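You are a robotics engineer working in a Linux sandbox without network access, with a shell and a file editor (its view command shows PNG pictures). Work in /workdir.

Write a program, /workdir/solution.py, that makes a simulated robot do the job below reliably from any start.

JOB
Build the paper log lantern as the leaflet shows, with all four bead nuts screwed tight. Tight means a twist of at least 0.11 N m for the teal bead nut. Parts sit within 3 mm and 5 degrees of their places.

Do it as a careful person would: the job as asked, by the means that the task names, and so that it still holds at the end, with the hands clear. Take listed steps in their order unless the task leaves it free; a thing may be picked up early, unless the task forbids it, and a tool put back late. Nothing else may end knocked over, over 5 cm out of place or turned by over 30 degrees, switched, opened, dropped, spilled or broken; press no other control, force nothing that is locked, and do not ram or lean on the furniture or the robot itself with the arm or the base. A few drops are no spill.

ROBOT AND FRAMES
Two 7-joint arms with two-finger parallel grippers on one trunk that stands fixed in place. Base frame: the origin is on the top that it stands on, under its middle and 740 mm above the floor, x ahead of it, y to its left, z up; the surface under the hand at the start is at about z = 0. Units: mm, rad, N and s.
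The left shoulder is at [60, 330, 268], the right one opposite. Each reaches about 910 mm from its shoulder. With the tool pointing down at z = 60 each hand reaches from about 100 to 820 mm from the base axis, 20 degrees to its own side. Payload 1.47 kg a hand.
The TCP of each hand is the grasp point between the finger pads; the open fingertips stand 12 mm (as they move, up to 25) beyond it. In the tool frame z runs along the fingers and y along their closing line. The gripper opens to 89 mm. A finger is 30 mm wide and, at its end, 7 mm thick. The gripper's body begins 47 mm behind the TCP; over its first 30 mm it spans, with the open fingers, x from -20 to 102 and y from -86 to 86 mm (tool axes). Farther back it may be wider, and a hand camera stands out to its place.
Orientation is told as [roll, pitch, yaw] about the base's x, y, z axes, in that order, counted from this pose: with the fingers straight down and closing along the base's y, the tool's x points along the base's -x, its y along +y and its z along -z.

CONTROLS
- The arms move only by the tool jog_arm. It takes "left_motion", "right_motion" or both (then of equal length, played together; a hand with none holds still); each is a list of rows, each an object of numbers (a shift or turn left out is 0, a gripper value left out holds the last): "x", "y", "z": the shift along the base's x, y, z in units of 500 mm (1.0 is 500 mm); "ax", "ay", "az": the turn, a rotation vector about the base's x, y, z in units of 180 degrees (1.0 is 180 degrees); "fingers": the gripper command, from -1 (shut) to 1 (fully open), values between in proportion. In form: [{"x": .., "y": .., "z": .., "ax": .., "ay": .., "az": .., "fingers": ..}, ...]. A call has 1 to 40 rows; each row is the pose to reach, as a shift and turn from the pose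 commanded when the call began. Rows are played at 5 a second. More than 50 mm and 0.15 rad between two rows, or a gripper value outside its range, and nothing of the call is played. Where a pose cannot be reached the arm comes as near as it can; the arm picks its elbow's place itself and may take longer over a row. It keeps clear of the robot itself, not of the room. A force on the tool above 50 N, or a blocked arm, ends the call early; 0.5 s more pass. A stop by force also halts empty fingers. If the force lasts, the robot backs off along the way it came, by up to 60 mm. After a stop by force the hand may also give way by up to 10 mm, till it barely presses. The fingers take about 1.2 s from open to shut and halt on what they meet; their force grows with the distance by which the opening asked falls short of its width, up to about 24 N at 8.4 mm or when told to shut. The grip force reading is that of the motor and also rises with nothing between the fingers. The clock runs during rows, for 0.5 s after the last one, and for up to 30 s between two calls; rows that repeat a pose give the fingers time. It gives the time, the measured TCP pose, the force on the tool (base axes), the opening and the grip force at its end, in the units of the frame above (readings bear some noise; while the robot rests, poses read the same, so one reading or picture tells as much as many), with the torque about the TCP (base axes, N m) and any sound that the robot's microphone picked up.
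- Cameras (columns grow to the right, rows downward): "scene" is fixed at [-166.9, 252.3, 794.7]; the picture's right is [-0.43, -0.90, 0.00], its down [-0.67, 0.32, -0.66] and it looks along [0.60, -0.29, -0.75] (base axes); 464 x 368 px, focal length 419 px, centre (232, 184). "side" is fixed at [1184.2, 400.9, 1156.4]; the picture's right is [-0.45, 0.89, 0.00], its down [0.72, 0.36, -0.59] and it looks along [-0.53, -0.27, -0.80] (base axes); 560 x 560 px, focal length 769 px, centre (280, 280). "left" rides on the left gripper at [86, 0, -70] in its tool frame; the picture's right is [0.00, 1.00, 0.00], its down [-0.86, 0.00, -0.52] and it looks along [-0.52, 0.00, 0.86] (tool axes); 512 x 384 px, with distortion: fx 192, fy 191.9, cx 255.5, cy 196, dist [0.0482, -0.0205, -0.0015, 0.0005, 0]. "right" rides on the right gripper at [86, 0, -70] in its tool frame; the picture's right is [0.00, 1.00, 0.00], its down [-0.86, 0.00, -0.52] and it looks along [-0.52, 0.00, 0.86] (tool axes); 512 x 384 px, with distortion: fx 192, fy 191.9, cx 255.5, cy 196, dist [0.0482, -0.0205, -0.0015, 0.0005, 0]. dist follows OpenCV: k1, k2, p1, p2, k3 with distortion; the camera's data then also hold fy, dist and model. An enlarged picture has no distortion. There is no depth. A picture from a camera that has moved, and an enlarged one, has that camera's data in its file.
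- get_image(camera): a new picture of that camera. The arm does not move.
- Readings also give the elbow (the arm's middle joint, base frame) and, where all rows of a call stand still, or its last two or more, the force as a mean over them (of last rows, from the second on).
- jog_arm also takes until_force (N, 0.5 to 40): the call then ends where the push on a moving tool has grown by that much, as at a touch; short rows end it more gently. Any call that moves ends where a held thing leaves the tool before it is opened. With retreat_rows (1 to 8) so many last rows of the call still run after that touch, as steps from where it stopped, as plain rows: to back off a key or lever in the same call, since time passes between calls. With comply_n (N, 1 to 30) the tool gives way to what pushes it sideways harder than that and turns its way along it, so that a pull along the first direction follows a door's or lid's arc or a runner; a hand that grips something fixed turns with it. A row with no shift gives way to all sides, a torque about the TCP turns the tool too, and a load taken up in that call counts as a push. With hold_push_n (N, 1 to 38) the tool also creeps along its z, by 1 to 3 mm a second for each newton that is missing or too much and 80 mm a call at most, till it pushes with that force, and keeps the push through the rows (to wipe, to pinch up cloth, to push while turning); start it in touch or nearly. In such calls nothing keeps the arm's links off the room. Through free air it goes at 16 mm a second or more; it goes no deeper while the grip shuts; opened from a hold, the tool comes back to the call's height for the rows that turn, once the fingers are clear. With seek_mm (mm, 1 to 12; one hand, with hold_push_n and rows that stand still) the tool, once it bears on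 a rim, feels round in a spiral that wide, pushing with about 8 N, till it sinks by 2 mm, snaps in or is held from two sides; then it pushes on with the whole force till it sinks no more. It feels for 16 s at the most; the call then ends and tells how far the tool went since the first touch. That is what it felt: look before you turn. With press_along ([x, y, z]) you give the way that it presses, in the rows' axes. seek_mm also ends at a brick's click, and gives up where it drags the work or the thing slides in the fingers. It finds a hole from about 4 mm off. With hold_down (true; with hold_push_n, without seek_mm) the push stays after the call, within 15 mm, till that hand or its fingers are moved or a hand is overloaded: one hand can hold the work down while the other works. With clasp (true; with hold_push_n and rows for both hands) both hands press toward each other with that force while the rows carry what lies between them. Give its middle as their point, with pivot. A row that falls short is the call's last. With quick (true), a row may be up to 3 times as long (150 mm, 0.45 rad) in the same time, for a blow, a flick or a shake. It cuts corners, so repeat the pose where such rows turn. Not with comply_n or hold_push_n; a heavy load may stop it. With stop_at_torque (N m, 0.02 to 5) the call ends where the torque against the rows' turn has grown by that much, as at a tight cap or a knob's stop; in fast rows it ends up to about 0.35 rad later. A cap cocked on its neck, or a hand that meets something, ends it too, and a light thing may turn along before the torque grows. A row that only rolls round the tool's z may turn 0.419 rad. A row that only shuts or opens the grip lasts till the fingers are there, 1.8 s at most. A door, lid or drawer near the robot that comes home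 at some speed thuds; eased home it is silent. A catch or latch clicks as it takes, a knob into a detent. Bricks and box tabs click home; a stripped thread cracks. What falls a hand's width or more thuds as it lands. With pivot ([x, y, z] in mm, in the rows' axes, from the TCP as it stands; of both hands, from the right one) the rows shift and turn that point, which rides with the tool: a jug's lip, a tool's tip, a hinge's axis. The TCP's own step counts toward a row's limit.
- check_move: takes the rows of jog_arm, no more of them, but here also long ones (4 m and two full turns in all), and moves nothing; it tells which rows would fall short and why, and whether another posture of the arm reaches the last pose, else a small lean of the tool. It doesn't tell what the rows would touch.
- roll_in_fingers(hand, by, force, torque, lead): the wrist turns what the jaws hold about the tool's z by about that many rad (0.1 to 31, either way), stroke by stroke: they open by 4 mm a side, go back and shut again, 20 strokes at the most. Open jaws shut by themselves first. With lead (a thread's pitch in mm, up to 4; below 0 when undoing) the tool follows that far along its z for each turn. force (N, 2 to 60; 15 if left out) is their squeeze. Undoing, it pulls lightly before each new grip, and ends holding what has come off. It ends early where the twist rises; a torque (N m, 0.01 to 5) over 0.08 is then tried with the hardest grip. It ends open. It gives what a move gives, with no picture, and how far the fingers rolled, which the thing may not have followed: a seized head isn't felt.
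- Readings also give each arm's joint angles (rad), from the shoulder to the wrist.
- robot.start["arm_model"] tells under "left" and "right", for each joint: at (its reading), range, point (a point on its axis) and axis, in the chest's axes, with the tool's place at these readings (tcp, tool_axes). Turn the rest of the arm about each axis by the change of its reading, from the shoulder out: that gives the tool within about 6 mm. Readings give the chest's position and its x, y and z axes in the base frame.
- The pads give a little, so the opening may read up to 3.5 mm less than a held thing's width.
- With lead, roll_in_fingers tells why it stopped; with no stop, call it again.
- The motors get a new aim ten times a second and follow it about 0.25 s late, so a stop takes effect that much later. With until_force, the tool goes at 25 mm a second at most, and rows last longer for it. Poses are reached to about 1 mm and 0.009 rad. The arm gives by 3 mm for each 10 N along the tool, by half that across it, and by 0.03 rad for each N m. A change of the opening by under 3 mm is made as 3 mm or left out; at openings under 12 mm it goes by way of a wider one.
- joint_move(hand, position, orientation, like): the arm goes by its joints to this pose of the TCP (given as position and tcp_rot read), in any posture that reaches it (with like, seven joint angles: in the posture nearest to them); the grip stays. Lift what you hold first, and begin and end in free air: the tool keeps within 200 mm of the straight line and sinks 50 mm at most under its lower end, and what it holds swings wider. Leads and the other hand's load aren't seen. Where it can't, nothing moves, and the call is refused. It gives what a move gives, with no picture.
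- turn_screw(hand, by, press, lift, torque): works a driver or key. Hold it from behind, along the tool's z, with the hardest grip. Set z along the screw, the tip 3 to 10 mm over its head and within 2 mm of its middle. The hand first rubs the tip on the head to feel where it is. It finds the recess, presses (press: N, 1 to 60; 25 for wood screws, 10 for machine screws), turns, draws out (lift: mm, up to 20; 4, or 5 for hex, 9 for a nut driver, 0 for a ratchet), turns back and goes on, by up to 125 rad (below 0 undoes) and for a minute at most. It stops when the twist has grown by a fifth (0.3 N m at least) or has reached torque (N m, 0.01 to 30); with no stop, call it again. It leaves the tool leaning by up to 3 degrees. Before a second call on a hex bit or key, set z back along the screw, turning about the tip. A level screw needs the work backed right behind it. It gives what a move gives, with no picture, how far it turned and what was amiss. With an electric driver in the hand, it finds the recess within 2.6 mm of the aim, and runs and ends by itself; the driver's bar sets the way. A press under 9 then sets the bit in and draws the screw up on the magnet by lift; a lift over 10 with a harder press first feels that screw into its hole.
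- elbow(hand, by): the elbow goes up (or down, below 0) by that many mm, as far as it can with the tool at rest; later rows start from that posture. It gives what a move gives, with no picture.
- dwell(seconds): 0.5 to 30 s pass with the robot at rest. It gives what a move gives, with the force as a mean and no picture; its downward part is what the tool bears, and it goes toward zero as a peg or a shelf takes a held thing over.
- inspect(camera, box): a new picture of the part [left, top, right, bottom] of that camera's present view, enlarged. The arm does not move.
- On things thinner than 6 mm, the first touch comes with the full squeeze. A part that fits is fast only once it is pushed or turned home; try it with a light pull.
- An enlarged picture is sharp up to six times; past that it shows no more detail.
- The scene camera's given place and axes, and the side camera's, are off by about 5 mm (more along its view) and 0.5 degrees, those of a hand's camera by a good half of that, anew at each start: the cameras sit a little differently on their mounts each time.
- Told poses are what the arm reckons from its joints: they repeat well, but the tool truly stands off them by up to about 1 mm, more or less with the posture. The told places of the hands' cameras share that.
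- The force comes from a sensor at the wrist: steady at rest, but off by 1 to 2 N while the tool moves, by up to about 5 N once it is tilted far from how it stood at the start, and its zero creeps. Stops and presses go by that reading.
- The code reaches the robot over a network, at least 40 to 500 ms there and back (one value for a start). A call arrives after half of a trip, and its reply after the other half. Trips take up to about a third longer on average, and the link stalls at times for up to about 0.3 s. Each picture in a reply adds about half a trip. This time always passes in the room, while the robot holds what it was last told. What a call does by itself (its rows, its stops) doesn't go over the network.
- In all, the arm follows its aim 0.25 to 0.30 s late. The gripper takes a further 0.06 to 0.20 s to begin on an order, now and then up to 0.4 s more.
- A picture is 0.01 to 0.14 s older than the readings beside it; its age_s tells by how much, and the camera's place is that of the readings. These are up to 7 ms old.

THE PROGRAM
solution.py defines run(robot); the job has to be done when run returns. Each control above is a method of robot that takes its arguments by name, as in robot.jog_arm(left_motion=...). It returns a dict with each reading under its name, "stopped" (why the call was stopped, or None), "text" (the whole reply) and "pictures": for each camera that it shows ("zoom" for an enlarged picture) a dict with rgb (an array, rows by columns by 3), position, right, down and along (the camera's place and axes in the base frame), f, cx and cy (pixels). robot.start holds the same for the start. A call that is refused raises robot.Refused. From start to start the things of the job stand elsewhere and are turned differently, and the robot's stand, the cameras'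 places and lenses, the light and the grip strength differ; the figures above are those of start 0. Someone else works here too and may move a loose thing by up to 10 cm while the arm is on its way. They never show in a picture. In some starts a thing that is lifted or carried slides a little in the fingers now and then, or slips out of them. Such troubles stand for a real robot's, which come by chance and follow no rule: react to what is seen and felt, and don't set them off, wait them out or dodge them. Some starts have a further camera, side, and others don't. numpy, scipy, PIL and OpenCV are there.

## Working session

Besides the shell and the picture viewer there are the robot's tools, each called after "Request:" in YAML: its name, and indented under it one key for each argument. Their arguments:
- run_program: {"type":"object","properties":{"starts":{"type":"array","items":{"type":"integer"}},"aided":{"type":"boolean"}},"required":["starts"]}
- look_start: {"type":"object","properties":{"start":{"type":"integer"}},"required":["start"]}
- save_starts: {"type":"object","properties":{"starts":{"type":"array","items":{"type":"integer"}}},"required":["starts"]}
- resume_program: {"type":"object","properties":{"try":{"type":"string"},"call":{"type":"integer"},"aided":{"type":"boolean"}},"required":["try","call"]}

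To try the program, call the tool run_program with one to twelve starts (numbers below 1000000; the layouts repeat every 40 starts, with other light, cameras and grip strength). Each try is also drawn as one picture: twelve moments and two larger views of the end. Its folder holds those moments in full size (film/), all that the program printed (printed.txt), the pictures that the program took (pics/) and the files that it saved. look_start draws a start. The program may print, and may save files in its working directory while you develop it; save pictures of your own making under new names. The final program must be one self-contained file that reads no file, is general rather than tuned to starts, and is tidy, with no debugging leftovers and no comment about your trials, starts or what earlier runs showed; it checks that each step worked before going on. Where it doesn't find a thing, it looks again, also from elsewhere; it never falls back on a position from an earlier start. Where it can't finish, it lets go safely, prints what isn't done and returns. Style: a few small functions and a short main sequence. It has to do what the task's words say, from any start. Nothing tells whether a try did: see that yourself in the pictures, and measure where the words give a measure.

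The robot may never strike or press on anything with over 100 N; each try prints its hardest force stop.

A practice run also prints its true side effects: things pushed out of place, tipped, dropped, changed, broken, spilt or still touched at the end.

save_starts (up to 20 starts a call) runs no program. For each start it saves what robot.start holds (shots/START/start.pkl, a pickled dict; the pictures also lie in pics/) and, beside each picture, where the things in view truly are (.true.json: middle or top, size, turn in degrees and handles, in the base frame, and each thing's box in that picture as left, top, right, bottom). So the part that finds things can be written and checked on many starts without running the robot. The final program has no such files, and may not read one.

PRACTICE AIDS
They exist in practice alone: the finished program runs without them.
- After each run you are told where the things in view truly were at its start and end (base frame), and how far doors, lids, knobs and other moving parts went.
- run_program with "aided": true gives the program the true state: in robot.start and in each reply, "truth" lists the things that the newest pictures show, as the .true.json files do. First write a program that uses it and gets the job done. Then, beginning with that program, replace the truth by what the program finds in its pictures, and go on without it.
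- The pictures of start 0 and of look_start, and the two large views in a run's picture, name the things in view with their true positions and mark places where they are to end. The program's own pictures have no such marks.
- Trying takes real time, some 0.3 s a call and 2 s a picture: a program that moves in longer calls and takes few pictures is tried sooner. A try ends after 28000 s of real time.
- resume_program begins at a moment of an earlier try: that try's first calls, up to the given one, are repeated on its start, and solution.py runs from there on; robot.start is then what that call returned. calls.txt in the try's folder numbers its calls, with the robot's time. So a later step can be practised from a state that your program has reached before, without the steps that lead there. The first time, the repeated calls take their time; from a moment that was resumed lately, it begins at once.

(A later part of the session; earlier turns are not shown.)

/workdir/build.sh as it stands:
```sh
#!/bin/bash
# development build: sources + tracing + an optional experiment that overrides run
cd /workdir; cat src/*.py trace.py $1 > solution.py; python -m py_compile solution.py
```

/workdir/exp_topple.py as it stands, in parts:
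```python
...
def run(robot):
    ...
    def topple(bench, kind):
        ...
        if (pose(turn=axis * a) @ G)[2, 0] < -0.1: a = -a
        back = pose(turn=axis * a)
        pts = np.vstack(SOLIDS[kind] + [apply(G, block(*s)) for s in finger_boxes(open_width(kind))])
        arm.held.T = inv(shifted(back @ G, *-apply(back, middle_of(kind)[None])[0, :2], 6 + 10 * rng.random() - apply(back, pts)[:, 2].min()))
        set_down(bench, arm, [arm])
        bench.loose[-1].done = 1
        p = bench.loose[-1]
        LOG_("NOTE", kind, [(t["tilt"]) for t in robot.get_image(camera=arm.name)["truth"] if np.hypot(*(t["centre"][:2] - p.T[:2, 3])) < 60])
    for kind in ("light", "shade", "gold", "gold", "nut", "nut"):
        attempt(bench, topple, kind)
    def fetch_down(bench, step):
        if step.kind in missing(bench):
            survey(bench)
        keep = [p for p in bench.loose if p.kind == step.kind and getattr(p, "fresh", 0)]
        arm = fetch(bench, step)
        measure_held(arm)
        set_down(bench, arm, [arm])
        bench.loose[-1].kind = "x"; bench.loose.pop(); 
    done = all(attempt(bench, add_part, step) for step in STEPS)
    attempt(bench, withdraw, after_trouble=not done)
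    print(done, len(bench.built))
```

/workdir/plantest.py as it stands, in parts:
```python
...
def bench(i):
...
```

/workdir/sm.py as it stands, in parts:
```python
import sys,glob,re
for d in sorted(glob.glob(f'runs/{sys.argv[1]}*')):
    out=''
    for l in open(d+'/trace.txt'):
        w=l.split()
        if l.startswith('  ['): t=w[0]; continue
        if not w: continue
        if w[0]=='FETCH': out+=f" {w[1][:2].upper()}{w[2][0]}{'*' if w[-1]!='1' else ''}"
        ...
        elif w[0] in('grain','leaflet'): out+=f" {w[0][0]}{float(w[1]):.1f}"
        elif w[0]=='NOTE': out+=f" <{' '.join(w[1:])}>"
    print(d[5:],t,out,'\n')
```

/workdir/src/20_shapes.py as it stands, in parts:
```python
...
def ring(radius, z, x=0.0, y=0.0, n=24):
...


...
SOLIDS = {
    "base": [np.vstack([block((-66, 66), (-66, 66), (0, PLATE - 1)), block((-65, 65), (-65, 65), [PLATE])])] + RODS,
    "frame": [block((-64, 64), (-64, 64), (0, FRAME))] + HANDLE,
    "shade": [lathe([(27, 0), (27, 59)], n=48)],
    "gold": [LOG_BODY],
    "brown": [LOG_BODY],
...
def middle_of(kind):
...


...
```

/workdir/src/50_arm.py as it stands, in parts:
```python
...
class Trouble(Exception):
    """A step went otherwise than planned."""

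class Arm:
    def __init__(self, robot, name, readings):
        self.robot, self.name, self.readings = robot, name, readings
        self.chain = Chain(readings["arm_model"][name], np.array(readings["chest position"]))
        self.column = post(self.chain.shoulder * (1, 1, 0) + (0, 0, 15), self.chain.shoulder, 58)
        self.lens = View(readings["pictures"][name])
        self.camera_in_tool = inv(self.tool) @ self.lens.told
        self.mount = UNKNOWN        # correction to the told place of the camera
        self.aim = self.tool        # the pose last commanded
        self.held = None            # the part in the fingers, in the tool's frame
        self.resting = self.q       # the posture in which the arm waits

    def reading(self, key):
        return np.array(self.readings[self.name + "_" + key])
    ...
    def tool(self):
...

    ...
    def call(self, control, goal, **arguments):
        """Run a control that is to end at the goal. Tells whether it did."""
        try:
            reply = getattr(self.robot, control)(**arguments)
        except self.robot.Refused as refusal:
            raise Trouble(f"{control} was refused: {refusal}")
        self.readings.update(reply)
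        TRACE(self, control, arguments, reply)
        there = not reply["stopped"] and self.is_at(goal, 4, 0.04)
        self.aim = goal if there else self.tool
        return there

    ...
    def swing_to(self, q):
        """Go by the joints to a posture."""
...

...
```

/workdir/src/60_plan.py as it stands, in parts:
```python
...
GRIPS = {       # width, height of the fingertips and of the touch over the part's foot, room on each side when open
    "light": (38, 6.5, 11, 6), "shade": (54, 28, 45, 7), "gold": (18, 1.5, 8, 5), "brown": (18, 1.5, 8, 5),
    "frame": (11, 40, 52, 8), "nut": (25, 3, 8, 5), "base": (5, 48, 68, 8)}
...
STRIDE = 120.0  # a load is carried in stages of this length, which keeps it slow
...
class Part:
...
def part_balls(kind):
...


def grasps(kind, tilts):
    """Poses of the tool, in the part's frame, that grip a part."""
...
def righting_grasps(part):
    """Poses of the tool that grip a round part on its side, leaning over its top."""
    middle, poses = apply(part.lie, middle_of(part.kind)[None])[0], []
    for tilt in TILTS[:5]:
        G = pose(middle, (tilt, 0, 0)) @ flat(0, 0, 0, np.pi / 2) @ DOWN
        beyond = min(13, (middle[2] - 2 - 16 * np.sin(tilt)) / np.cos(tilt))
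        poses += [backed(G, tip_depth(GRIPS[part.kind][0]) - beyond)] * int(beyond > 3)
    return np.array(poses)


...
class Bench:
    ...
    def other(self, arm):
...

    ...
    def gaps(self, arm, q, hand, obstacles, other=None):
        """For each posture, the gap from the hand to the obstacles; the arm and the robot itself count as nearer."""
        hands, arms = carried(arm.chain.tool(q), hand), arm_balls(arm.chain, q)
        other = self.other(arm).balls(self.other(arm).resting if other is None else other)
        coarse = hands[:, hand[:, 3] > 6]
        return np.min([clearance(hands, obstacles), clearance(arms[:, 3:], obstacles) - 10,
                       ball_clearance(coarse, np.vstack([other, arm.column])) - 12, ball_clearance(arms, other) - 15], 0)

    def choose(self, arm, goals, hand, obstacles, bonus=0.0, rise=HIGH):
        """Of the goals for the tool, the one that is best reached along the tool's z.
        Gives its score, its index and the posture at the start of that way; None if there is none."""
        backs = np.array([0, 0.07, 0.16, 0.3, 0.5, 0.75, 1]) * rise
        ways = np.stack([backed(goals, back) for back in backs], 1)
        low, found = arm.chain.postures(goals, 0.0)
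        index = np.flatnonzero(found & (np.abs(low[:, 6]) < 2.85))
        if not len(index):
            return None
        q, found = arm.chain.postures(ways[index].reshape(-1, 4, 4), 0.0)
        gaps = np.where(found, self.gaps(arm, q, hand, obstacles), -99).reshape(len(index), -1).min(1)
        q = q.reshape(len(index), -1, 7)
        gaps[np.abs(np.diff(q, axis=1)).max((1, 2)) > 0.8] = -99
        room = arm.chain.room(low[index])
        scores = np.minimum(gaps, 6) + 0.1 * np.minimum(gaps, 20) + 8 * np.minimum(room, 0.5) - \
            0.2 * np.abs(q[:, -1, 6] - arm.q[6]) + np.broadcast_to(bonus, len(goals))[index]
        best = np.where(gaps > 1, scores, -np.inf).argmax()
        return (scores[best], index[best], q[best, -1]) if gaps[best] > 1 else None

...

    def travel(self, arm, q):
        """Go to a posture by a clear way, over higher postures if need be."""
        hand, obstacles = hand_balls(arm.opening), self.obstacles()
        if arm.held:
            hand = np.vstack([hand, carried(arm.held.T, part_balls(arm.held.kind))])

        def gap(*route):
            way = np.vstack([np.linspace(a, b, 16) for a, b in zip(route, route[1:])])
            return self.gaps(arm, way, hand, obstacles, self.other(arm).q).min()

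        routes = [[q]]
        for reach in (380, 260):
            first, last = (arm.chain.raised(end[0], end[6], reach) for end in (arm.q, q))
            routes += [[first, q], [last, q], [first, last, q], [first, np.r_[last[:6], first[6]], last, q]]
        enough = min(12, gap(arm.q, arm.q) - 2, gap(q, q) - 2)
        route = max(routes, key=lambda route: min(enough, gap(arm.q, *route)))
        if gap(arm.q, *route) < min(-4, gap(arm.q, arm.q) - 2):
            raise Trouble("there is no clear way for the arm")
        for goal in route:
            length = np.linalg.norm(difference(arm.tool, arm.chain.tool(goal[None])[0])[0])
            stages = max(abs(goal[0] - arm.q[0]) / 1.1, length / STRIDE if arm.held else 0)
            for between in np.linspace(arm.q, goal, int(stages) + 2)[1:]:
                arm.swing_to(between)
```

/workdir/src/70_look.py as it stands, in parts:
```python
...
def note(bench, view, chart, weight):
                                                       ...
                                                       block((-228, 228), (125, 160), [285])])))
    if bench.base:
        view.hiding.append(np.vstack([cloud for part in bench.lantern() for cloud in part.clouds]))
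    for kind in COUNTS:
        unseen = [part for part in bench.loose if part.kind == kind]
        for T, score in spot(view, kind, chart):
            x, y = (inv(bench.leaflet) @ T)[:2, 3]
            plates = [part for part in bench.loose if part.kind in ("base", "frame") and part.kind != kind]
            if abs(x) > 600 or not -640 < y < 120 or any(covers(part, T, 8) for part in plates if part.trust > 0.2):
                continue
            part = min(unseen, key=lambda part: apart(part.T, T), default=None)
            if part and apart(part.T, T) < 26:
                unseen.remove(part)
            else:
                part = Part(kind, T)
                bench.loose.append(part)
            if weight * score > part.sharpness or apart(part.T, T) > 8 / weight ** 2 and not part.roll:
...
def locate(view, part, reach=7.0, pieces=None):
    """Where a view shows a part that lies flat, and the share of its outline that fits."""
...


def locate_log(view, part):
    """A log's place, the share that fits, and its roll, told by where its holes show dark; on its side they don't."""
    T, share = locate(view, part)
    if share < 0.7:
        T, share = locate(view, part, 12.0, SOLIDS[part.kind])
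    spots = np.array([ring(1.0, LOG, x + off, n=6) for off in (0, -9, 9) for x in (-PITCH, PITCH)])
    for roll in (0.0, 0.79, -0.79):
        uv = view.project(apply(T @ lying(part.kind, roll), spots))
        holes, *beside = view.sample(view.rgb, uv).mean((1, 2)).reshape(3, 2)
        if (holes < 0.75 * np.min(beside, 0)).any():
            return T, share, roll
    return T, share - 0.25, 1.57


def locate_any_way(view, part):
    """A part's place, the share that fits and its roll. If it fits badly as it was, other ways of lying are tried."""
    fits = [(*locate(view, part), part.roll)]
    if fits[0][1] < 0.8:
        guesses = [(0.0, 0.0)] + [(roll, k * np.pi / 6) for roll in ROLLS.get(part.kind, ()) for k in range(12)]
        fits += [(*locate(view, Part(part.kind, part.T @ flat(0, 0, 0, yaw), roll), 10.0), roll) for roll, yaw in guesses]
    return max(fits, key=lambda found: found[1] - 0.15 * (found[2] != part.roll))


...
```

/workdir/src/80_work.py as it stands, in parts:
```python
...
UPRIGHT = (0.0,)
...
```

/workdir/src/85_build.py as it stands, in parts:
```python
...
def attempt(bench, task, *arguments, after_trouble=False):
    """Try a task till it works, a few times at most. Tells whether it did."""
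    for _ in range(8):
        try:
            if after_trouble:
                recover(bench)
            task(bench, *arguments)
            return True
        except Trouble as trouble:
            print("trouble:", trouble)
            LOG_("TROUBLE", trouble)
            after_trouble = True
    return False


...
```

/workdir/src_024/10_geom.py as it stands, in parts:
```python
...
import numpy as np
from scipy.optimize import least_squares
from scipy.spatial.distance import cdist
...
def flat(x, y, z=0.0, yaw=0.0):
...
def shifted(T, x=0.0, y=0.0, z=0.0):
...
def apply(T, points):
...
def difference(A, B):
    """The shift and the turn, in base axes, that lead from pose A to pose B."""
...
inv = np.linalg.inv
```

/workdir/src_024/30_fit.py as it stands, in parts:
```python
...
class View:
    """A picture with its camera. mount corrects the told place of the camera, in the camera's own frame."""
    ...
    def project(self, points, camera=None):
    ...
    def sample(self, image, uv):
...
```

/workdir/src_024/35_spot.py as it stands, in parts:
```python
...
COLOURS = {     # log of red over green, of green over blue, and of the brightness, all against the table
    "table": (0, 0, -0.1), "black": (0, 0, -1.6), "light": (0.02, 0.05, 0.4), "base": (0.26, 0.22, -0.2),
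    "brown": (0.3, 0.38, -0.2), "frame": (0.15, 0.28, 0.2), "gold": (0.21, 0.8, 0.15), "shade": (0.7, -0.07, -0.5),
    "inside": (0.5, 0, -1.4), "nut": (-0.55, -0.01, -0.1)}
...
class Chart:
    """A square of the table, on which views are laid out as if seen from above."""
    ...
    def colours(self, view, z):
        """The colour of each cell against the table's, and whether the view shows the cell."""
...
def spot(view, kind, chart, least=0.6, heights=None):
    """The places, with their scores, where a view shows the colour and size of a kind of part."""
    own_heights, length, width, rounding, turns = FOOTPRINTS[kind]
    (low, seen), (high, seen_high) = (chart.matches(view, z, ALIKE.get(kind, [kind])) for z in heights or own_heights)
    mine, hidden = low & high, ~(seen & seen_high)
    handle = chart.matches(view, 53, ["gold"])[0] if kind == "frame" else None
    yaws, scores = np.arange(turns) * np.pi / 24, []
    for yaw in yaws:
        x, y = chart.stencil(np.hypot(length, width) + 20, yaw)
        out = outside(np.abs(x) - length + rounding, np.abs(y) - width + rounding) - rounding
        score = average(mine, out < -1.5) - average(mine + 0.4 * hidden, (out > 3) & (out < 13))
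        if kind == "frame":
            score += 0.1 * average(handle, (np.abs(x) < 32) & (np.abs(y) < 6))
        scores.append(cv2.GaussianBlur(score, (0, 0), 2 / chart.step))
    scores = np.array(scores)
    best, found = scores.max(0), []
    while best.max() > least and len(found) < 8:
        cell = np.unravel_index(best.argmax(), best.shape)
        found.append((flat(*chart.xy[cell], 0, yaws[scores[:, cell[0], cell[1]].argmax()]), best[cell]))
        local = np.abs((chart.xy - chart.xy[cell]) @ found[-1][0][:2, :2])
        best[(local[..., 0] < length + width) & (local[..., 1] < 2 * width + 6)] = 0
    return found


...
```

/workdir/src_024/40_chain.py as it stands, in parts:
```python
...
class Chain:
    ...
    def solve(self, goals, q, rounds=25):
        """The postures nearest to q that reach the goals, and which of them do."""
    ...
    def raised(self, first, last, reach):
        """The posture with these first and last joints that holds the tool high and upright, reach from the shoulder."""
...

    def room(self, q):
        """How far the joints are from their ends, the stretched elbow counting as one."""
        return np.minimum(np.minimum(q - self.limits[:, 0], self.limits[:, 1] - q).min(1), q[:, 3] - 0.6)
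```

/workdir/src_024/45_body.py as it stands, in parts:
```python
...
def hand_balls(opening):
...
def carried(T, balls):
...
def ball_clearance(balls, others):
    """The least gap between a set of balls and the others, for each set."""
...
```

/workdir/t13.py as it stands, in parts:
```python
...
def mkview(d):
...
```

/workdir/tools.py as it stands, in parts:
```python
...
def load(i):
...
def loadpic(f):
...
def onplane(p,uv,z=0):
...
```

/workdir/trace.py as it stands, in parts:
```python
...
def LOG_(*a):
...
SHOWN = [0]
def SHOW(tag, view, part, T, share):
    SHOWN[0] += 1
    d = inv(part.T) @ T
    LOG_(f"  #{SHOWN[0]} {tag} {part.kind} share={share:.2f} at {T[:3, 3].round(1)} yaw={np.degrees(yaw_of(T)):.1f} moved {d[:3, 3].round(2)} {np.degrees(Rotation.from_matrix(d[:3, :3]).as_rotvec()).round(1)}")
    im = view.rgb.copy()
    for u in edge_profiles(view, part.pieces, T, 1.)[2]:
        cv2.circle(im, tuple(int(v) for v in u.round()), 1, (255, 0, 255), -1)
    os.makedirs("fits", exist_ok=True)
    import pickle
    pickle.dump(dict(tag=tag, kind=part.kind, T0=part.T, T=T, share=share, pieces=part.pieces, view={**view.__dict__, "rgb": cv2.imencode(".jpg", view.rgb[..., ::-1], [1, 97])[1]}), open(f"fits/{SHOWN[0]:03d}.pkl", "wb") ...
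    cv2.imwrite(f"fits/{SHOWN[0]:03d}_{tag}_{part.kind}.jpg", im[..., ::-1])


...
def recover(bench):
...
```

View /workdir/pics/m.png

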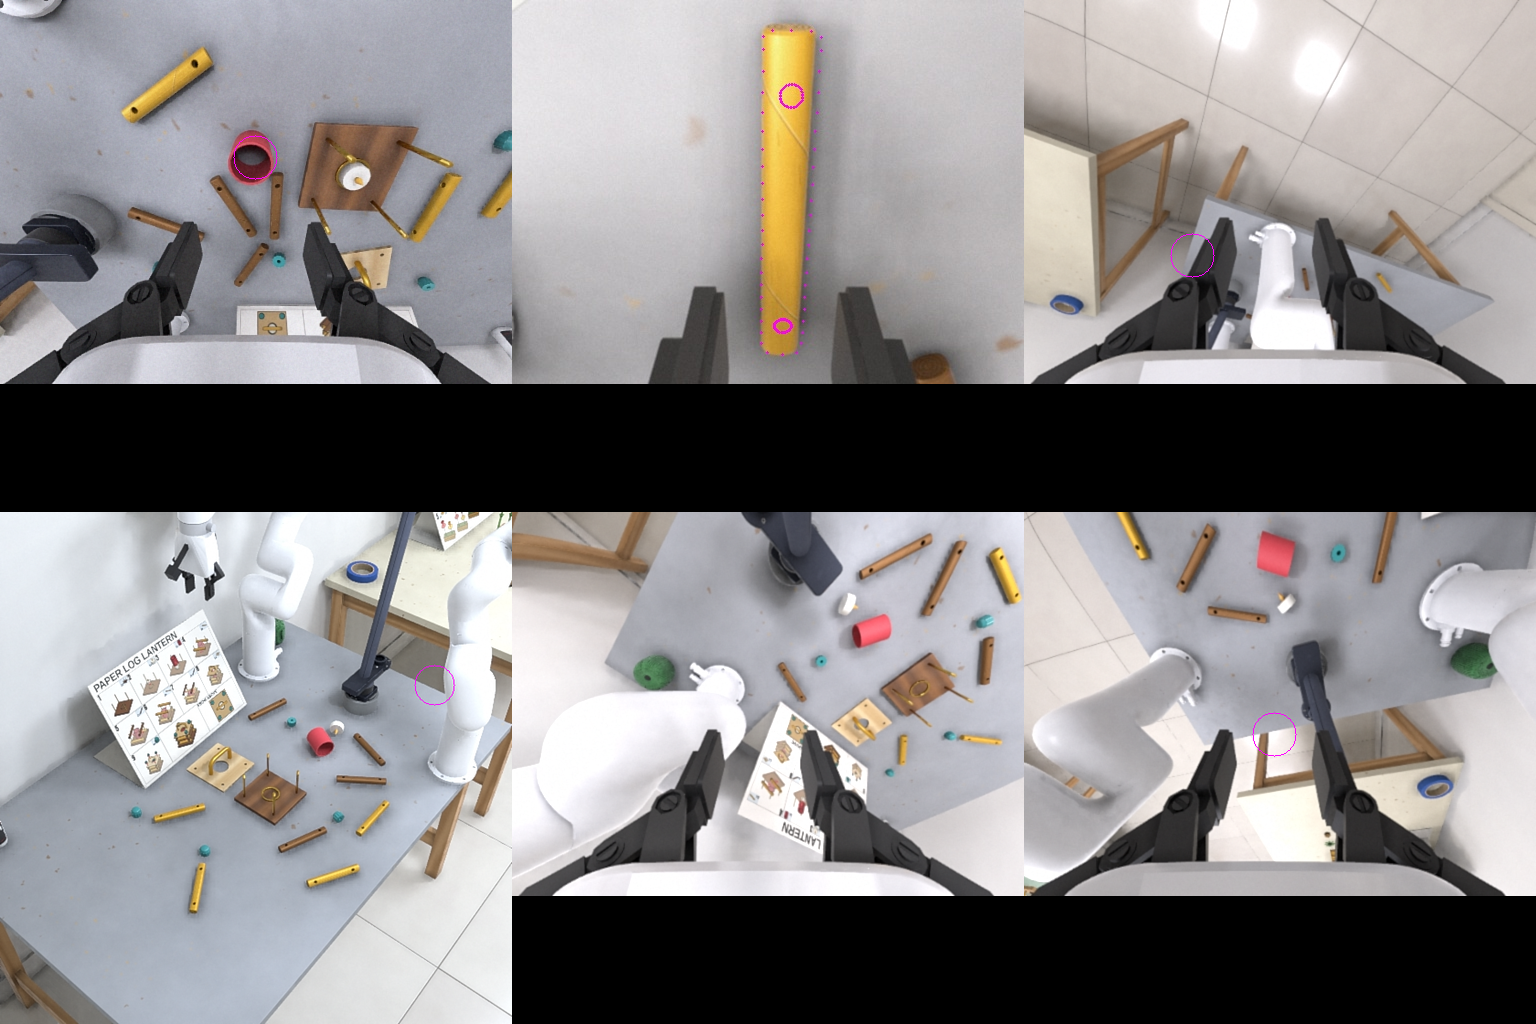

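```bash
cd /workdir; cat > t17.py <<'E'
from tools import *; from dbg import *
g=src(); globals().update({k:v for k,v in g.items() if k!='__builtins__'})
np.set_printoptions(precision=2,suppress=True,linewidth=200)
v=View(loadpic('runs/025_start1000/pics/337_right.png')); ch=Chart((294,124),60,3)
print([(T[:2,3],s) for T,s in spot(v,'shade',ch,0.2)])
ims=[]
for z in (3,57):
    col,seen=ch.colours(v,z); m=((col[:,:,None]-np.float32(list(COLOURS.values())))**2@np.float32((1,1,.2))).argmin(2)
    print(col[20,10:31:2].T)
    for r in m[8:33:2]: print(''.join(list(COLOURS)[k][0] for k in r[6:35]))
for f in glob.glob('runs/025_start1000/pics/337*.true.json')+glob.glob('runs/025_start1000/pics/337*.json'): print(f)
E
python t17.py; grep -m1 -A0 "TRUTH" <(tail -8 runs/025_start1000/trace.txt) | cut -c1-400; grep TRUTH runs/025_start1000/trace.txt | tail -1 | cut -c1-400
```

```text
[(array([288., 127.]), np.float32(0.51304495))]
[[ 0.78  0.29  0.26  0.21  0.2   0.34  0.37  0.75  0.75  0.09 -0.01]
 [-0.06 -0.02 -0.04 -0.03 -0.   -0.07  0.   -0.06 -0.03  0.01  0.02]
 [ 0.03 -1.27 -1.27 -1.19 -1.14 -1.24 -1.29 -1.24  0.23 -0.05 -0.07]]
ttbssssssssssssssssssssbbbbbb
tbssssssssssssssssssssstttttt
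tssssssssssssssssssssssbttttt
tssssssssstttttbsssssssbttttt
tbsssssttttttttttbisssstttttt
ttsssibbbttttttbbbbissbtttttt
tttsssiiiibibiiiiiisssttttttt
tttbsssssiiiiiissssssbttttttt
ttttbsssssssssssssssstttttttt
tttttbssssssssssssssttttttttt
tttttttbssssssssssttttttttttt
ttttttttttttttttttttttttttttt
tttttttttttttbbtttttttttttttt
[[ 0.75  0.93  0.97  0.84  0.75  0.81  0.96  0.86  0.93  0.03 -0.01]
 [-0.05 -0.09 -0.1  -0.05 -0.07 -0.06 -0.15 -0.08 -0.07 -0.01 -0.02]
 [ 0.08 -0.6  -0.62 -0.58 -0.65 -0.63 -0.6  -0.53 -0.03 -0.14 -0.07]]
bbbbtttttttttttttttttbbbbbttt
bbbttttttttttttttttttbbbbbttt
bbtttttttbbsssbbtttttbbbbbttt
btttttbsssssssssssbttbbbbbttt
tttttssssssssssssssssbbbbbttt
ttttsssssssssssssssssbttttttt
ttttssssssssssssssssssttttttt
ttttsssssttttttttssssbttttttt
ttttbssibbtttttbbbisstttttttt
tttttsssiiiiiiiiiissbtttttttt
ttttttssssssssssssssttttttttt
tttttttsssssssssssstttttttttt
ttttttttbssssssssbttttttttttt
runs/025_start1000/pics/337_right.json
   TRUTH [('ard shade', [364.0, -167.0, 27.0], -150.0, 90), ('paper log', [586.0, 26.0, 9.0], -92.0, 90), ('paper log', [286.0, -117.0, 8.0], -117.0, 0), ('top frame', [510.0, -139.0, 30.0], -76.0, 0), (' bead nut', [655.0, -160.0, 11.0], -153.0, 180), (' bead nut', [343.0, -91.0, 11.0], -40.0, 158)]
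```

```bash
cd /workdir; python - <<'E'
def sub(p,a,b):
    s=open(p).read(); assert s.count(a)==1,(p,a,s.count(a)); open(p,'w').write(s.replace(a,b))
sub('src/10_geom.py','from scipy.optimize','from scipy.ndimage import binary_fill_holes\nfrom scipy.optimize')
sub('src/35_spot.py','''    mine, hidden = low & high, ~(seen & seen_high)
''','''    mine, hidden = low & high, ~(seen & seen_high)
    if kind == "shade":     # the table may show through it
        mine = binary_fill_holes(low) & binary_fill_holes(high)
''')
E
python t17.py | head -1
cat > t18.py <<'E'
# scores of parts in the glance pictures of earlier runs, and darkness at nut tops
from t13 import *
import re
R={}
for d in sorted(glob.glob('runs/024_start[45]*')+glob.glob('runs/023*')):
    fs=sorted(glob.glob(d+'/pics/*.png'),key=lambda f:int(f.split('/')[-1].split('_')[0]))
    loc=[(l.split()[2],[float(x) for x in re.search(r'at \[(.*?)\]',l).group(1).split()]) for l in open(d+'/trace.txt') if ' locate ' in l and float(l.split()[3][6:])>.65]
    loc=[(k,np.array(p)) for k,p in loc if abs(p[2])<1 and k!='base']
    for a,b in zip(fs,fs[1:]):
        if b.endswith('zoom.png') and a.endswith(('left.png','right.png')):
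            z=loadpic(b); h,w=z['rgb'].shape[:2]; c=onplane(z,np.array([w/2,h/2]),12)
            k,p=min(loc,key=lambda l:np.linalg.norm(l[1][:2]-c[:2]),default=(0,np.zeros(3)))
            if np.linalg.norm(p[:2]-c[:2])<30:
                v=View(loadpic(a)); s=[s for T,s in spot(v,k,Chart(p[:2],150,3),.3) if np.linalg.norm(T[:2,3]-p[:2])<20]
                R.setdefault(k,[]).append(max(s,default=0))
for k,r in R.items(): print(k,len(r),np.sort(r)[:6].round(2),np.median(r).round(2))
def top(v,T):
    xy=Chart((0,0),7,.5).xy; grey=cv2.GaussianBlur(v.sample(v.rgb,v.project(apply(T,np.dstack([xy,np.full(xy.shape[:2],21.)])))).mean(2),(0,0),2)
    return grey.min()/np.median(grey)
r=[]
for f in glob.glob('runs/02[45]*/fits/*_locate_nut.jpg'):
    d=pickle.load(open(f[:f.rfind('/')+4]+'.pkl','rb'))
    if abs(d['T'][2,3])>1 or d['share']<.5: continue
    r.append((round(top(mkview(d),d['T']),2),f[5:-15],round(d['share'],2)))
print(sorted(r)[:8],sorted(r)[-1],len(r))
E
python t18.py | sed 's/np.float..//g'
```

```text
[(array([288., 127.]), np.float32(0.9600261))]
light 24 [0.74 0.83 0.84 0.84 0.84 0.85] 0.87
shade 20 [0.95 0.95 0.96 0.96 0.96 0.96] 0.97
gold 83 [0.   0.   0.   0.78 0.81 0.82] 0.89
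brown 59 [0.   0.88 0.88 0.88 0.88 0.89] 0.92
frame 10 [0.93 0.94 0.95 0.95 0.95 0.95] 0.95
nut 34 [0.64 0.69 0.79 0.81 0.81 0.82] 0.86
[((0.71), '024_start1000/fits/009', (0.54)), ((0.74), '024_start1000/fits/015', (0.98)), ((0.74), '024_start1000/fits/017', (0.81)), ((0.76), '024_start1004/fits/008', (0.83)), ((0.76), '024_start1004/fits/015', (0.81)), ((0.77), '024_start1004/fits/007', (0.85)), ((0.77), '024_start1004/fits/009', (0.85)), ((0.77), '024_start57/fits/066', (0.9))] ((0.98), '025_start1015/fits/051', (0.52)) 45
```

```bash
cd /workdir; python - <<'E'
def sub(p,a,b):
    s=open(p).read(); assert s.count(a)==1,(p,a,s.count(a)); open(p,'w').write(s.replace(a,b))
sub('src/60_plan.py','''    middle, poses = apply(part.lie, middle_of(part.kind)[None])[0], []
''','''    middle, poses = (part.lie @ flat(0, 0, min(middle_of(part.kind)[2], GRIPS[part.kind][2])))[:3, 3], []
''')
sub('src/60_plan.py','(middle[2] - 2 - 16 * np.sin(tilt))','(middle[2] - 1.5 - 16 * np.sin(tilt))')
sub('src/70_look.py','''        T, share = locate(view, part, 12.0, SOLIDS[part.kind])
''','''        T, share = max((locate(view, Part(part.kind, part.T, roll), 12.0) for roll in (0.01, 1.57)), key=lambda found: found[1])
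''')
sub('src/70_look.py','''    return max(fits, key=lambda found: found[1] - 0.15 * (found[2] != part.roll))
''','''    T, share, roll = max(fits, key=lambda found: found[1] - 0.15 * (found[2] != part.roll))
    if part.kind == "nut" and roll in (0, np.pi):       # upside down, it shows its hole
        top = view.sample(view.rgb, view.project(apply(T, np.array([ring(radius, 21) for radius in range(7)])))).mean(2)
        LOG_("   hole", np.percentile(top, 5) / np.percentile(top, 80))
        return flat(*T[:3, 3], -np.pi / 2), share, np.pi * (np.percentile(top, 5) < 0.5 * np.percentile(top, 80))
    return T, share, roll
''')
sub('src/70_look.py','if abs(x) > 600 or not -640 < y < 120 or any(','if T[0, 3] < -50 or abs(x) > 600 or not -640 < y < 120 or \\\n                    any(')
sub('src/50_arm.py','''

class Arm:''','''

class NoWay(Trouble):
    """A move was not begun."""


class Arm:''')
sub('src/50_arm.py','raise Trouble(f"{control} was refused','raise NoWay(f"{control} was refused')
sub('src/50_arm.py','''in which the arm waits
''','''in which the arm waits
        self.shunned = []           # postures to which there was no way
''')
sub('src/40_chain.py','''    def room(self, q):''','''    def lifted(self, q):
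        """The posture that holds the tool higher than q does, and turned the same."""
        q = self.solve(shifted(self.tool(q[None]), z=150), q[None])[0][0]
        return np.clip(np.r_[q[:3], max(q[3], 0.7), q[4:]], self.limits[:, 0] + 0.1, self.limits[:, 1] - 0.1)

    def room(self, q):''')
s=open('src/60_plan.py').read()
a=s.index('    def travel(')
s=s[:a]+'''    def route(self, arm, q):
        """A clear way to a posture, over higher postures if need be. After a failure other ways come first."""
        hand, obstacles, chain = hand_balls(arm.opening), self.obstacles(), arm.chain
        if arm.held:
            hand = np.vstack([hand, carried(arm.held.T, part_balls(arm.held.kind))])

        def gap(*route):
            way = np.vstack([np.linspace(a, b, 16) for a, b in zip(route, route[1:])])
            return self.gaps(arm, way, hand, obstacles, self.other(arm).q).min()

        routes = [[q]]
        for first, last in zip(*[[chain.lifted(end)] + [chain.raised(end[0], end[6], reach) for reach in (380, 260)]
                                 for end in (arm.q, q)]):
            routes += [[first, q], [last, q], [first, last, q], [first, np.r_[last[:6], first[6]], last, q]]
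        enough, skipped = min(12, gap(arm.q, arm.q) - 2, gap(q, q) - 2), 3 * len(arm.shunned) % len(routes)
        route = max(routes[skipped:] + routes[:skipped], key=lambda route: min(enough, gap(arm.q, *route)))
        if gap(arm.q, *route) < min(-4, gap(arm.q, arm.q) - 2):
            raise NoWay("there is no clear way for the arm")
        return route

    def travel(self, arm, q):
        try:
            for goal in self.route(arm, q):
                length = np.linalg.norm(difference(arm.tool, arm.chain.tool(goal[None])[0])[0])
                stages = max(abs(goal[0] - arm.q[0]) / 1.1, length / STRIDE if arm.held else 0)
                for between in np.linspace(arm.q, goal, int(stages) + 2)[1:]:
                    arm.swing_to(between)
        except NoWay:
            arm.shunned.append(q)
            raise
'''
open('src/60_plan.py','w').write(s)
sub('src/60_plan.py','''        room = arm.chain.room(low[index])
''','''        for shunned in arm.shunned:
            gaps[np.abs(q[:, -1] - shunned).max(1) < 0.3] = -99
        room = arm.chain.room(low[index])
''')
sub('src/60_plan.py','np.vstack([other, arm.column])) - 12, ball_clearance(arms, other) - 15], 0)','np.vstack([other, arm.column])) - 20, ball_clearance(arms, other) - 28], 0)')
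sub('src/85_build.py','''    for _ in range(8):
        try:
''','''    for count in range(10):
        for arm in bench.arms if count % 5 == 0 else ():
            arm.shunned.clear()
        try:
''')
E
(python sim.py 'range(0,20)' > sim_a.txt 2>&1 &  python sim.py 'range(20,40)' > sim_b.txt 2>&1; wait); cat sim_a.txt sim_b.txt | cut -c1-170
```

```text
Still running in the background as job /tmp/bash_jobs.1000/0e94fb5863c5 (pid 8037).
```

```bash
cd /workdir; cat sim_a.txt sim_b.txt | cut -c1-170
```

```text
0 OK rrrrrrlllllllllr base [436.  95.] False [] 325 31 []
1 OK llllllllllllrllllll base [252. 265.] [442. 654.] [] 435 92 []
2 OK lrrrrrrlrlrrrrrrrr base [ 291. -268.] [ 414. -710.] [] 421 70 []
3 OK llllllrrrrrrrrll base [450.  28.] False [] 333 22 []
4 OK rrllrrrllllllllllr base [439.  31.] False [] 365 45 []
5 OK llllllllrrrrrllll base [303. 203.] False [] 338 58 []
6 OK rrlllllllrrrrrrll base [477.  58.] False [] 354 28 []
7 OK lllllrlllrlrlllllll base [234. 389.] [636. 515.] [] 418 147 []
8 OK lrrrrlllllrrrrrrr base [ 272. -150.] False [] 349 35 []
9 OK lllllrllrllllllll base [321. 268.] False [] 352 56 []
10 OK rlllllrrlllrrrrrl base [460.  74.] False [] 357 45 []
11 OK lllllrrrrllrrrrlllrl base [ 222. -121.] False [] 400 94 []
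12 OK lrrrrrlllllllll base [407. 153.] False [] 320 19 []
13 OK rllllllrrrrrrrrrr base [384. 100.] False [] 342 56 []
14 OK llllllllrrrrrlllllrl base [519. 106.] False [] 398 98 []
15 OK rrrrlllllrrrllllrrr base [413.  94.] False [] 380 82 []
20 OK rrrrrrrrrlllllllrrr base [442. 115.] False [] 375 46 []
21 OK llllllllrlllllllrl base [230. 272.] [449. 689.] [] 430 88 []
22 OK rrrrrrllllllllllll base [468.  46.] False [] 345 52 []
23 OK lllrlrrlrrrrrrllrlrl base [226. 263.] [ 481. -221.] [] 472 115 ["('left', array([ 500., -233.,  190.]), array([[ 0.9,  1.2,  0. ,  0.2, -0. ,  1.7, -2.8]]))"]
24 OK rllllllllrrrllllllll base [499. 119.] False [] 383 46 []
25 OK rrrlllllrrrllllllll base [450.  28.] False [] 371 78 []
26 OK llllllrllllllllll base [211. 137.] [283. 645.] [] 413 61 []
27 OK rllrrrrrllllllllr base [444.  21.] False [] 350 32 []
28 OK rlllllrlllrrrlllll base [450.  28.] False [] 363 40 []
29 OK lllrrrrrrrrlllllr base [507. 139.] False [] 356 31 []
30 OK rrllrrrrrrrrrrrrlll base [469.  18.] False [] 368 55 []
31 OK lrrrllrrrrlllllrll base [184. -29.] False [] 373 77 []
32 OK llrrlllllrlllrrrrlll base [517. 168.] False [] 412 117 []
33 OK lllllrlllrllllllll base [234. 333.] [438. 537.] [] 401 152 []
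```

```bash
cd /workdir; tail -n4 sim_a.txt | cut -c1-170; tail -n6 sim_b.txt | cut -c1-170; python - <<'E'
s=open('exp_topple.py').read()
a=s.index('    def fetch_down'); b=s.index('    done = all')
s=s[:a]+s[b:]
s=s.replace('''    for kind in ("light", "shade", "gold", "gold", "nut", "nut"):
        attempt(bench, topple, kind)''','''    for kind in ("light", "shade", "gold", "gold", "nut", "nut"):
        try:
            topple(bench, kind)
        except Trouble as t:
            LOG_("TROUBLE exp", t)
            for arm in bench.arms:
                if arm.held: arm.held.T = inv(grasps(kind, UPRIGHT)[0])
            recover(bench)''')
open('exp_topple.py','w').write(s)
s=open('trace.py').read()
s=s.replace('''    SHOWN[0] += 1
''','''    if part.roll and share < 0.6:
        return
    SHOWN[0] += 1
''').replace('{tag} {part.kind} share','{tag} {part.kind}{part.roll or ""} share'.replace('""',"''"))
open('trace.py','w').write(s)
s=open('sm.py').read()
s=s.replace("""{'*' if w[-1]!='1' else ''}\"""","""{'*' if w[-1]!='1' else ''}{'' if w[-2]=='0.0' else '~'+w[-2][:5]}\"""")
s=s.replace("        elif w[0]=='NOTE'","        elif w[0]=='hole' and float(w[1])<.62: out+=f\"(h{float(w[1]):.2f})\"\n        elif w[0]=='NOTE'")
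open('sm.py','w').write(s)
E
./build.sh exp_topple.py
```

```text
16 OK llrrlllllllrrrrrl base [447. 117.] False [] 352 32 []
17 OK lllllllrrrrlllllll base [457. 126.] False [] 358 36 []
18 OK lllllrlllllrlllllrl base [259. 238.] [491. 599.] [] 426 145 []
19 OK rlllllrlllrrrrlll base [453. 126.] False [] 350 28 []
34 OK lllllllrlllllllrr base [469.  19.] False [] 342 27 []
35 OK rlllllllllrrrrrlrr base [463.  41.] False [] 363 36 []
36 OK rrrrrrllllllllrrr base [458. 125.] False [] 342 42 []
37 OK lllrllrlrrrrrrrrlrl base [284. 254.] [ 349. -294.] [] 454 90 []
38 OK rrrrrrrlrrrrrrrrr base [ 298. -267.] [ 409. -721.] [] 403 45 []
39 OK rrrrrrlrrrrrrrlllrr base [436.  52.] False [] 374 38 []
```

Request:
run_program:
  starts: [1000,1003,1012,1015]
  aided: true

```text
start 1000: the program ran to its end; ended at 1848 s after 964 calls; force stops 0; side effects: none; picture: runs/026_start1000/film.png
truly, at the start (base frame, mm): lantern base middle [436.0, 95.0, 48.0], turned -93.0 degrees; battery tea light middle [690.0, -94.0, 18.0], turned -56.0 degrees; red card shade middle [376.0, -111.0, 30.0], turned -133.0 degrees; gold paper log middle [564.0, 28.0, 8.0], turned -86.0 degrees; gold paper log middle [629.0, 29.0, 8.0], turned -91.0 degrees; brown paper log middle [330.0, 27.0, 8.0], turned -89.0 degrees; brown paper log middle [262.0, 27.0, 8.0], turned -63.0 degrees; gold paper log middle [686.0, 80.0, 8.0], turned -92.0 degrees; gold paper log middle [800.0, 130.0, 8.0], turned 32.0 degrees; brown paper log middle [286.0, -117.0, 8.0], turned -117.0 degrees; brown paper log middle [142.0, -10.0, 8.0], turned 153.0 degrees; lantern top frame middle [510.0, -139.0, 30.0], turned -76.0 degrees; teal bead nut middle [631.0, -76.0, 11.0], turned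 -13.0 degrees; teal bead nut middle [638.0, 140.0, 11.0], turned 149.0 degrees; teal bead nut middle [376.0, 204.0, 11.0], turned 128.0 degrees; teal bead nut middle [98.0, -123.0, 11.0], turned 178.0 degrees
truly, at the end (base frame, mm): lantern base middle [423.0, 133.0, 48.0], turned -140.0 degrees; battery tea light middle [423.0, 134.0, 32.0], turned -136.0 degrees; red card shade middle [423.0, 134.0, 44.0], turned 88.0 degrees; gold paper log middle [393.0, 170.0, 54.0], turned 40.0 degrees; gold paper log middle [393.0, 169.0, 22.0], turned -140.0 degrees; brown paper log middle [458.0, 163.0, 38.0], turned -50.0 degrees; brown paper log middle [459.0, 164.0, 70.0], turned -50.0 degrees; gold paper log middle [453.0, 97.0, 22.0], turned -140.0 degrees; gold paper log middle [453.0, 97.0, 54.0], turned 40.0 degrees; brown paper log middle [387.0, 103.0, 38.0], turned -50.0 degrees; brown paper log middle [387.0, 104.0, 70.0], turned 130.0 degrees; lantern top frame middle [423.0, 134.0, 108.0], turned -140.0 degrees; teal bead nut middle [357.0, 139.0, 95.0], turned 19.0 degrees; teal bead nut middle [429.0, 199.0, 95.0], turned -83.0 degrees; teal bead nut middle [489.0, 128.0, 95.0], turned 167.0 degrees; teal bead nut middle [417.0, 67.0, 95.0], turned -152.0 degrees
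trouble: the tea light lies otherwise than it seemed
trouble: the shade lies otherwise than it seemed
trouble: the gold log lies otherwise than it seemed
trouble: the gold log lies otherwise than it seemed
trouble: the bead nut lies otherwise than it seemed
trouble: the hand did not get to its place (stopped in row 6 (right hand): the held thing left the tool; the commanded pose is now the measured one)
trouble: the bead nut lies otherwise than it seemed
trouble: the base is not where it was seen
True 15

start 1003: the program ran to its end; ended at 1757 s after 911 calls; force stops 0; side effects: none; picture: runs/026_start1003/film.png
truly, at the start (base frame, mm): lantern base middle [450.0, 28.0, 48.0], turned 180.0 degrees; battery tea light middle [325.0, 8.0, 18.0], turned 31.0 degrees; red card shade middle [223.0, -78.0, 30.0], turned 164.0 degrees; gold paper log middle [605.0, 40.0, 8.0], turned 130.0 degrees; gold paper log middle [711.0, 216.0, 8.0], turned -179.0 degrees; brown paper log middle [509.0, 174.0, 8.0], turned -22.0 degrees; brown paper log middle [257.0, 174.0, 8.0], turned -55.0 degrees; gold paper log middle [636.0, -112.0, 8.0], turned 149.0 degrees; gold paper log middle [770.0, 74.0, 8.0], turned 34.0 degrees; brown paper log middle [194.0, -187.0, 8.0], turned 166.0 degrees; brown paper log middle [148.0, 127.0, 8.0], turned 68.0 degrees; lantern top frame middle [449.0, -142.0, 30.0], turned -179.0 degrees; teal bead nut middle [703.0, -196.0, 11.0], turned -173.0 degrees; teal bead nut middle [683.0, 16.0, 11.0], turned 179.0 degrees; teal bead nut middle [134.0, -66.0, 11.0], turned 17.0 degrees; teal bead nut middle [298.0, -64.0, 11.0], turned 167.0 degrees
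truly, at the end (base frame, mm): lantern base middle [445.0, 34.0, 48.0], turned 169.0 degrees; battery tea light middle [445.0, 34.0, 32.0], turned 93.0 degrees; red card shade middle [445.0, 34.0, 44.0], turned 95.0 degrees; gold paper log middle [454.0, 80.0, 22.0], turned 169.0 degrees; gold paper log middle [455.0, 80.0, 54.0], turned 169.0 degrees; brown paper log middle [398.0, 43.0, 38.0], turned -102.0 degrees; brown paper log middle [491.0, 26.0, 38.0], turned -101.0 degrees; gold paper log middle [436.0, -12.0, 22.0], turned 168.0 degrees; gold paper log middle [436.0, -12.0, 54.0], turned -11.0 degrees; brown paper log middle [399.0, 44.0, 70.0], turned -101.0 degrees; brown paper log middle [490.0, 25.0, 70.0], turned 79.0 degrees; lantern top frame middle [446.0, 35.0, 108.0], turned 169.0 degrees; teal bead nut middle [500.0, 71.0, 95.0], turned 15.0 degrees; teal bead nut middle [389.0, -2.0, 95.0], turned -170.0 degrees; teal bead nut middle [408.0, 90.0, 95.0], turned -7.0 degrees; teal bead nut middle [482.0, -21.0, 95.0], turned 93.0 degrees
trouble: the tea light lies otherwise than it seemed
trouble: the shade lies otherwise than it seemed
trouble: the hand did not get to its place (None)
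trouble: the bead nut lies otherwise than it seemed
trouble: the bead nut lies otherwise than it seemed
True 15

start 1012: the program ran to its end; ended at 2521 s after 1260 calls; force stops 0; side effects: none; picture: runs/026_start1012/film.png
truly, at the start (base frame, mm): lantern base middle [407.0, 153.0, 48.0], turned -40.0 degrees; battery tea light middle [305.0, -6.0, 18.0], turned 3.0 degrees; red card shade middle [552.0, -160.0, 30.0], turned -89.0 degrees; gold paper log middle [698.0, 161.0, 8.0], turned -58.0 degrees; gold paper log middle [694.0, -206.0, 8.0], turned -132.0 degrees; brown paper log middle [109.0, -46.0, 8.0], turned -74.0 degrees; brown paper log middle [252.0, 110.0, 8.0], turned -96.0 degrees; gold paper log middle [554.0, 104.0, 8.0], turned 118.0 degrees; gold paper log middle [681.0, 23.0, 8.0], turned -169.0 degrees; brown paper log middle [225.0, -126.0, 8.0], turned 41.0 degrees; brown paper log middle [169.0, 69.0, 8.0], turned -82.0 degrees; lantern top frame middle [440.0, -110.0, 30.0], turned 3.0 degrees; teal bead nut middle [559.0, -50.0, 11.0], turned 150.0 degrees; teal bead nut middle [511.0, 0.0, 11.0], turned -27.0 degrees; teal bead nut middle [408.0, -221.0, 11.0], turned 87.0 degrees; teal bead nut middle [329.0, -85.0, 11.0], turned 177.0 degrees
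truly, at the end (base frame, mm): lantern base middle [391.0, 158.0, 48.0], turned -48.0 degrees; red card shade middle [391.0, 157.0, 44.0], turned 60.0 degrees; gold paper log middle [356.0, 126.0, 54.0], turned -49.0 degrees; gold paper log middle [356.0, 126.0, 22.0], turned 132.0 degrees; brown paper log middle [360.0, 193.0, 70.0], turned 42.0 degrees; brown paper log middle [422.0, 123.0, 38.0], turned -138.0 degrees; gold paper log middle [426.0, 190.0, 22.0], turned 132.0 degrees; gold paper log middle [426.0, 189.0, 54.0], turned 132.0 degrees; brown paper log middle [421.0, 123.0, 70.0], turned 42.0 degrees; brown paper log middle [360.0, 193.0, 38.0], turned -139.0 degrees; lantern top frame middle [390.0, 158.0, 108.0], turned -49.0 degrees; teal bead nut middle [394.0, 224.0, 95.0], turned 152.0 degrees; teal bead nut middle [387.0, 91.0, 95.0], turned 100.0 degrees; teal bead nut middle [457.0, 154.0, 95.0], turned -135.0 degrees; teal bead nut middle [324.0, 161.0, 95.0], turned -23.0 degrees; leaflet middle [407.0, -362.0, 133.0], turned -178.0 degrees
trouble: the tea light is gone from its place
trouble: no hand reaches a tea light
trouble: no hand reaches a tea light
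trouble: no hand reaches a tea light
trouble: no hand reaches a tea light
trouble: the tea light lies otherwise than it seemed
trouble: the shade lies otherwise than it seemed
trouble: the bead nut lies otherwise than it seemed
trouble: the bead nut is gone from its place
trouble: the bead nut is gone from its place
trouble: the bead nut is gone from its place
trouble: the bead nut is gone from its place
trouble: the bead nut lies otherwise than it seemed
trouble: the fingers did not shut on the bead nut
trouble: the bead nut lies otherwise than it seemed
trouble: the bead nut lies otherwise than it seemed
trouble: the bead nut lies otherwise than it seemed
trouble: the bead nut lies otherwise than it seemed
trouble: the bead nut lies otherwise than it seemed
trouble: the hand did not get to its place (None)
True 15

start 1015: the program ran to its end; ended at 2313 s after 1015 calls; force stops 0; side effects: none; picture: runs/026_start1015/film.png
truly, at the start (base frame, mm): lantern base middle [413.0, 94.0, 48.0], turned -158.0 degrees; battery tea light middle [767.0, -127.0, 18.0], turned -86.0 degrees; red card shade middle [597.0, -90.0, 30.0], turned 114.0 degrees; gold paper log middle [554.0, 108.0, 8.0], turned -76.0 degrees; gold paper log middle [654.0, 63.0, 8.0], turned 112.0 degrees; brown paper log middle [224.0, -158.0, 8.0], turned -108.0 degrees; brown paper log middle [287.0, 12.0, 8.0], turned -76.0 degrees; gold paper log middle [722.0, -45.0, 8.0], turned 18.0 degrees; gold paper log middle [755.0, 88.0, 8.0], turned -64.0 degrees; brown paper log middle [203.0, 5.0, 8.0], turned -96.0 degrees; brown paper log middle [107.0, -143.0, 8.0], turned 75.0 degrees; lantern top frame middle [455.0, -145.0, 30.0], turned 8.0 degrees;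 teal bead nut middle [683.0, -220.0, 11.0], turned -53.0 degrees; teal bead nut middle [629.0, -215.0, 11.0], turned -60.0 degrees; teal bead nut middle [137.0, 120.0, 11.0], turned -115.0 degrees; teal bead nut middle [329.0, -106.0, 11.0], turned 151.0 degrees
truly, at the end (base frame, mm): lantern base middle [413.0, 95.0, 48.0], turned -159.0 degrees; red card shade middle [414.0, 95.0, 44.0], turned -148.0 degrees; gold paper log middle [397.0, 140.0, 22.0], turned -159.0 degrees; gold paper log middle [430.0, 51.0, 22.0], turned -159.0 degrees; brown paper log middle [370.0, 79.0, 70.0], turned -69.0 degrees; brown paper log middle [458.0, 112.0, 38.0], turned -70.0 degrees; gold paper log middle [397.0, 139.0, 54.0], turned 21.0 degrees; gold paper log middle [430.0, 52.0, 54.0], turned -159.0 degrees; brown paper log middle [370.0, 79.0, 38.0], turned -69.0 degrees; brown paper log middle [457.0, 112.0, 70.0], turned 110.0 degrees; lantern top frame middle [414.0, 96.0, 108.0], turned 21.0 degrees; teal bead nut middle [386.0, 35.0, 95.0], turned 20.0 degrees; teal bead nut middle [597.0, -192.0, 11.0], turned -47.0 degrees; teal bead nut middle [441.0, 156.0, 95.0], turned -13.0 degrees; teal bead nut middle [353.0, 123.0, 95.0], turned 77.0 degrees; leaflet middle [448.0, -359.0, 133.0], turned -179.0 degrees
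trouble: the shade lies otherwise than it seemed
trouble: joint_move was refused: it found no way there; nothing moved
trouble: joint_move was refused: it found no way there; nothing moved
trouble: joint_move was refused: it found no way there; nothing moved
trouble: the gold log lies otherwise than it seemed
trouble: the gold log lies otherwise than it seemed
trouble: the fingers did not shut on the gold log
trouble: the gold log is gone from its place
trouble: the gold log lies otherwise than it seemed
trouble: the gold log lies otherwise than it seemed
trouble: the gold log lies otherwise than it seemed
trouble: the bead nut lies otherwise than it seemed
trouble: the bead nut lies otherwise than it seemed
trouble: the bead nut lies otherwise than it seemed
trouble: the bead nut lies otherwise than it seemed
trouble: the bead nut lies otherwise than it seemed
trouble: the bead nut lies otherwise than it seemed
trouble: the fingers did not shut on the bead nut
trouble: the bead nut lies otherwise than it seemed
trouble: the bead nut lies otherwise than it seemed
trouble: the bead nut lies otherwise than it seemed
trouble: the bead nut lies otherwise than it seemed
trouble: the bead nut lies otherwise than it seemed
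trouble: the hand did not get to its place (None)
False 14
```

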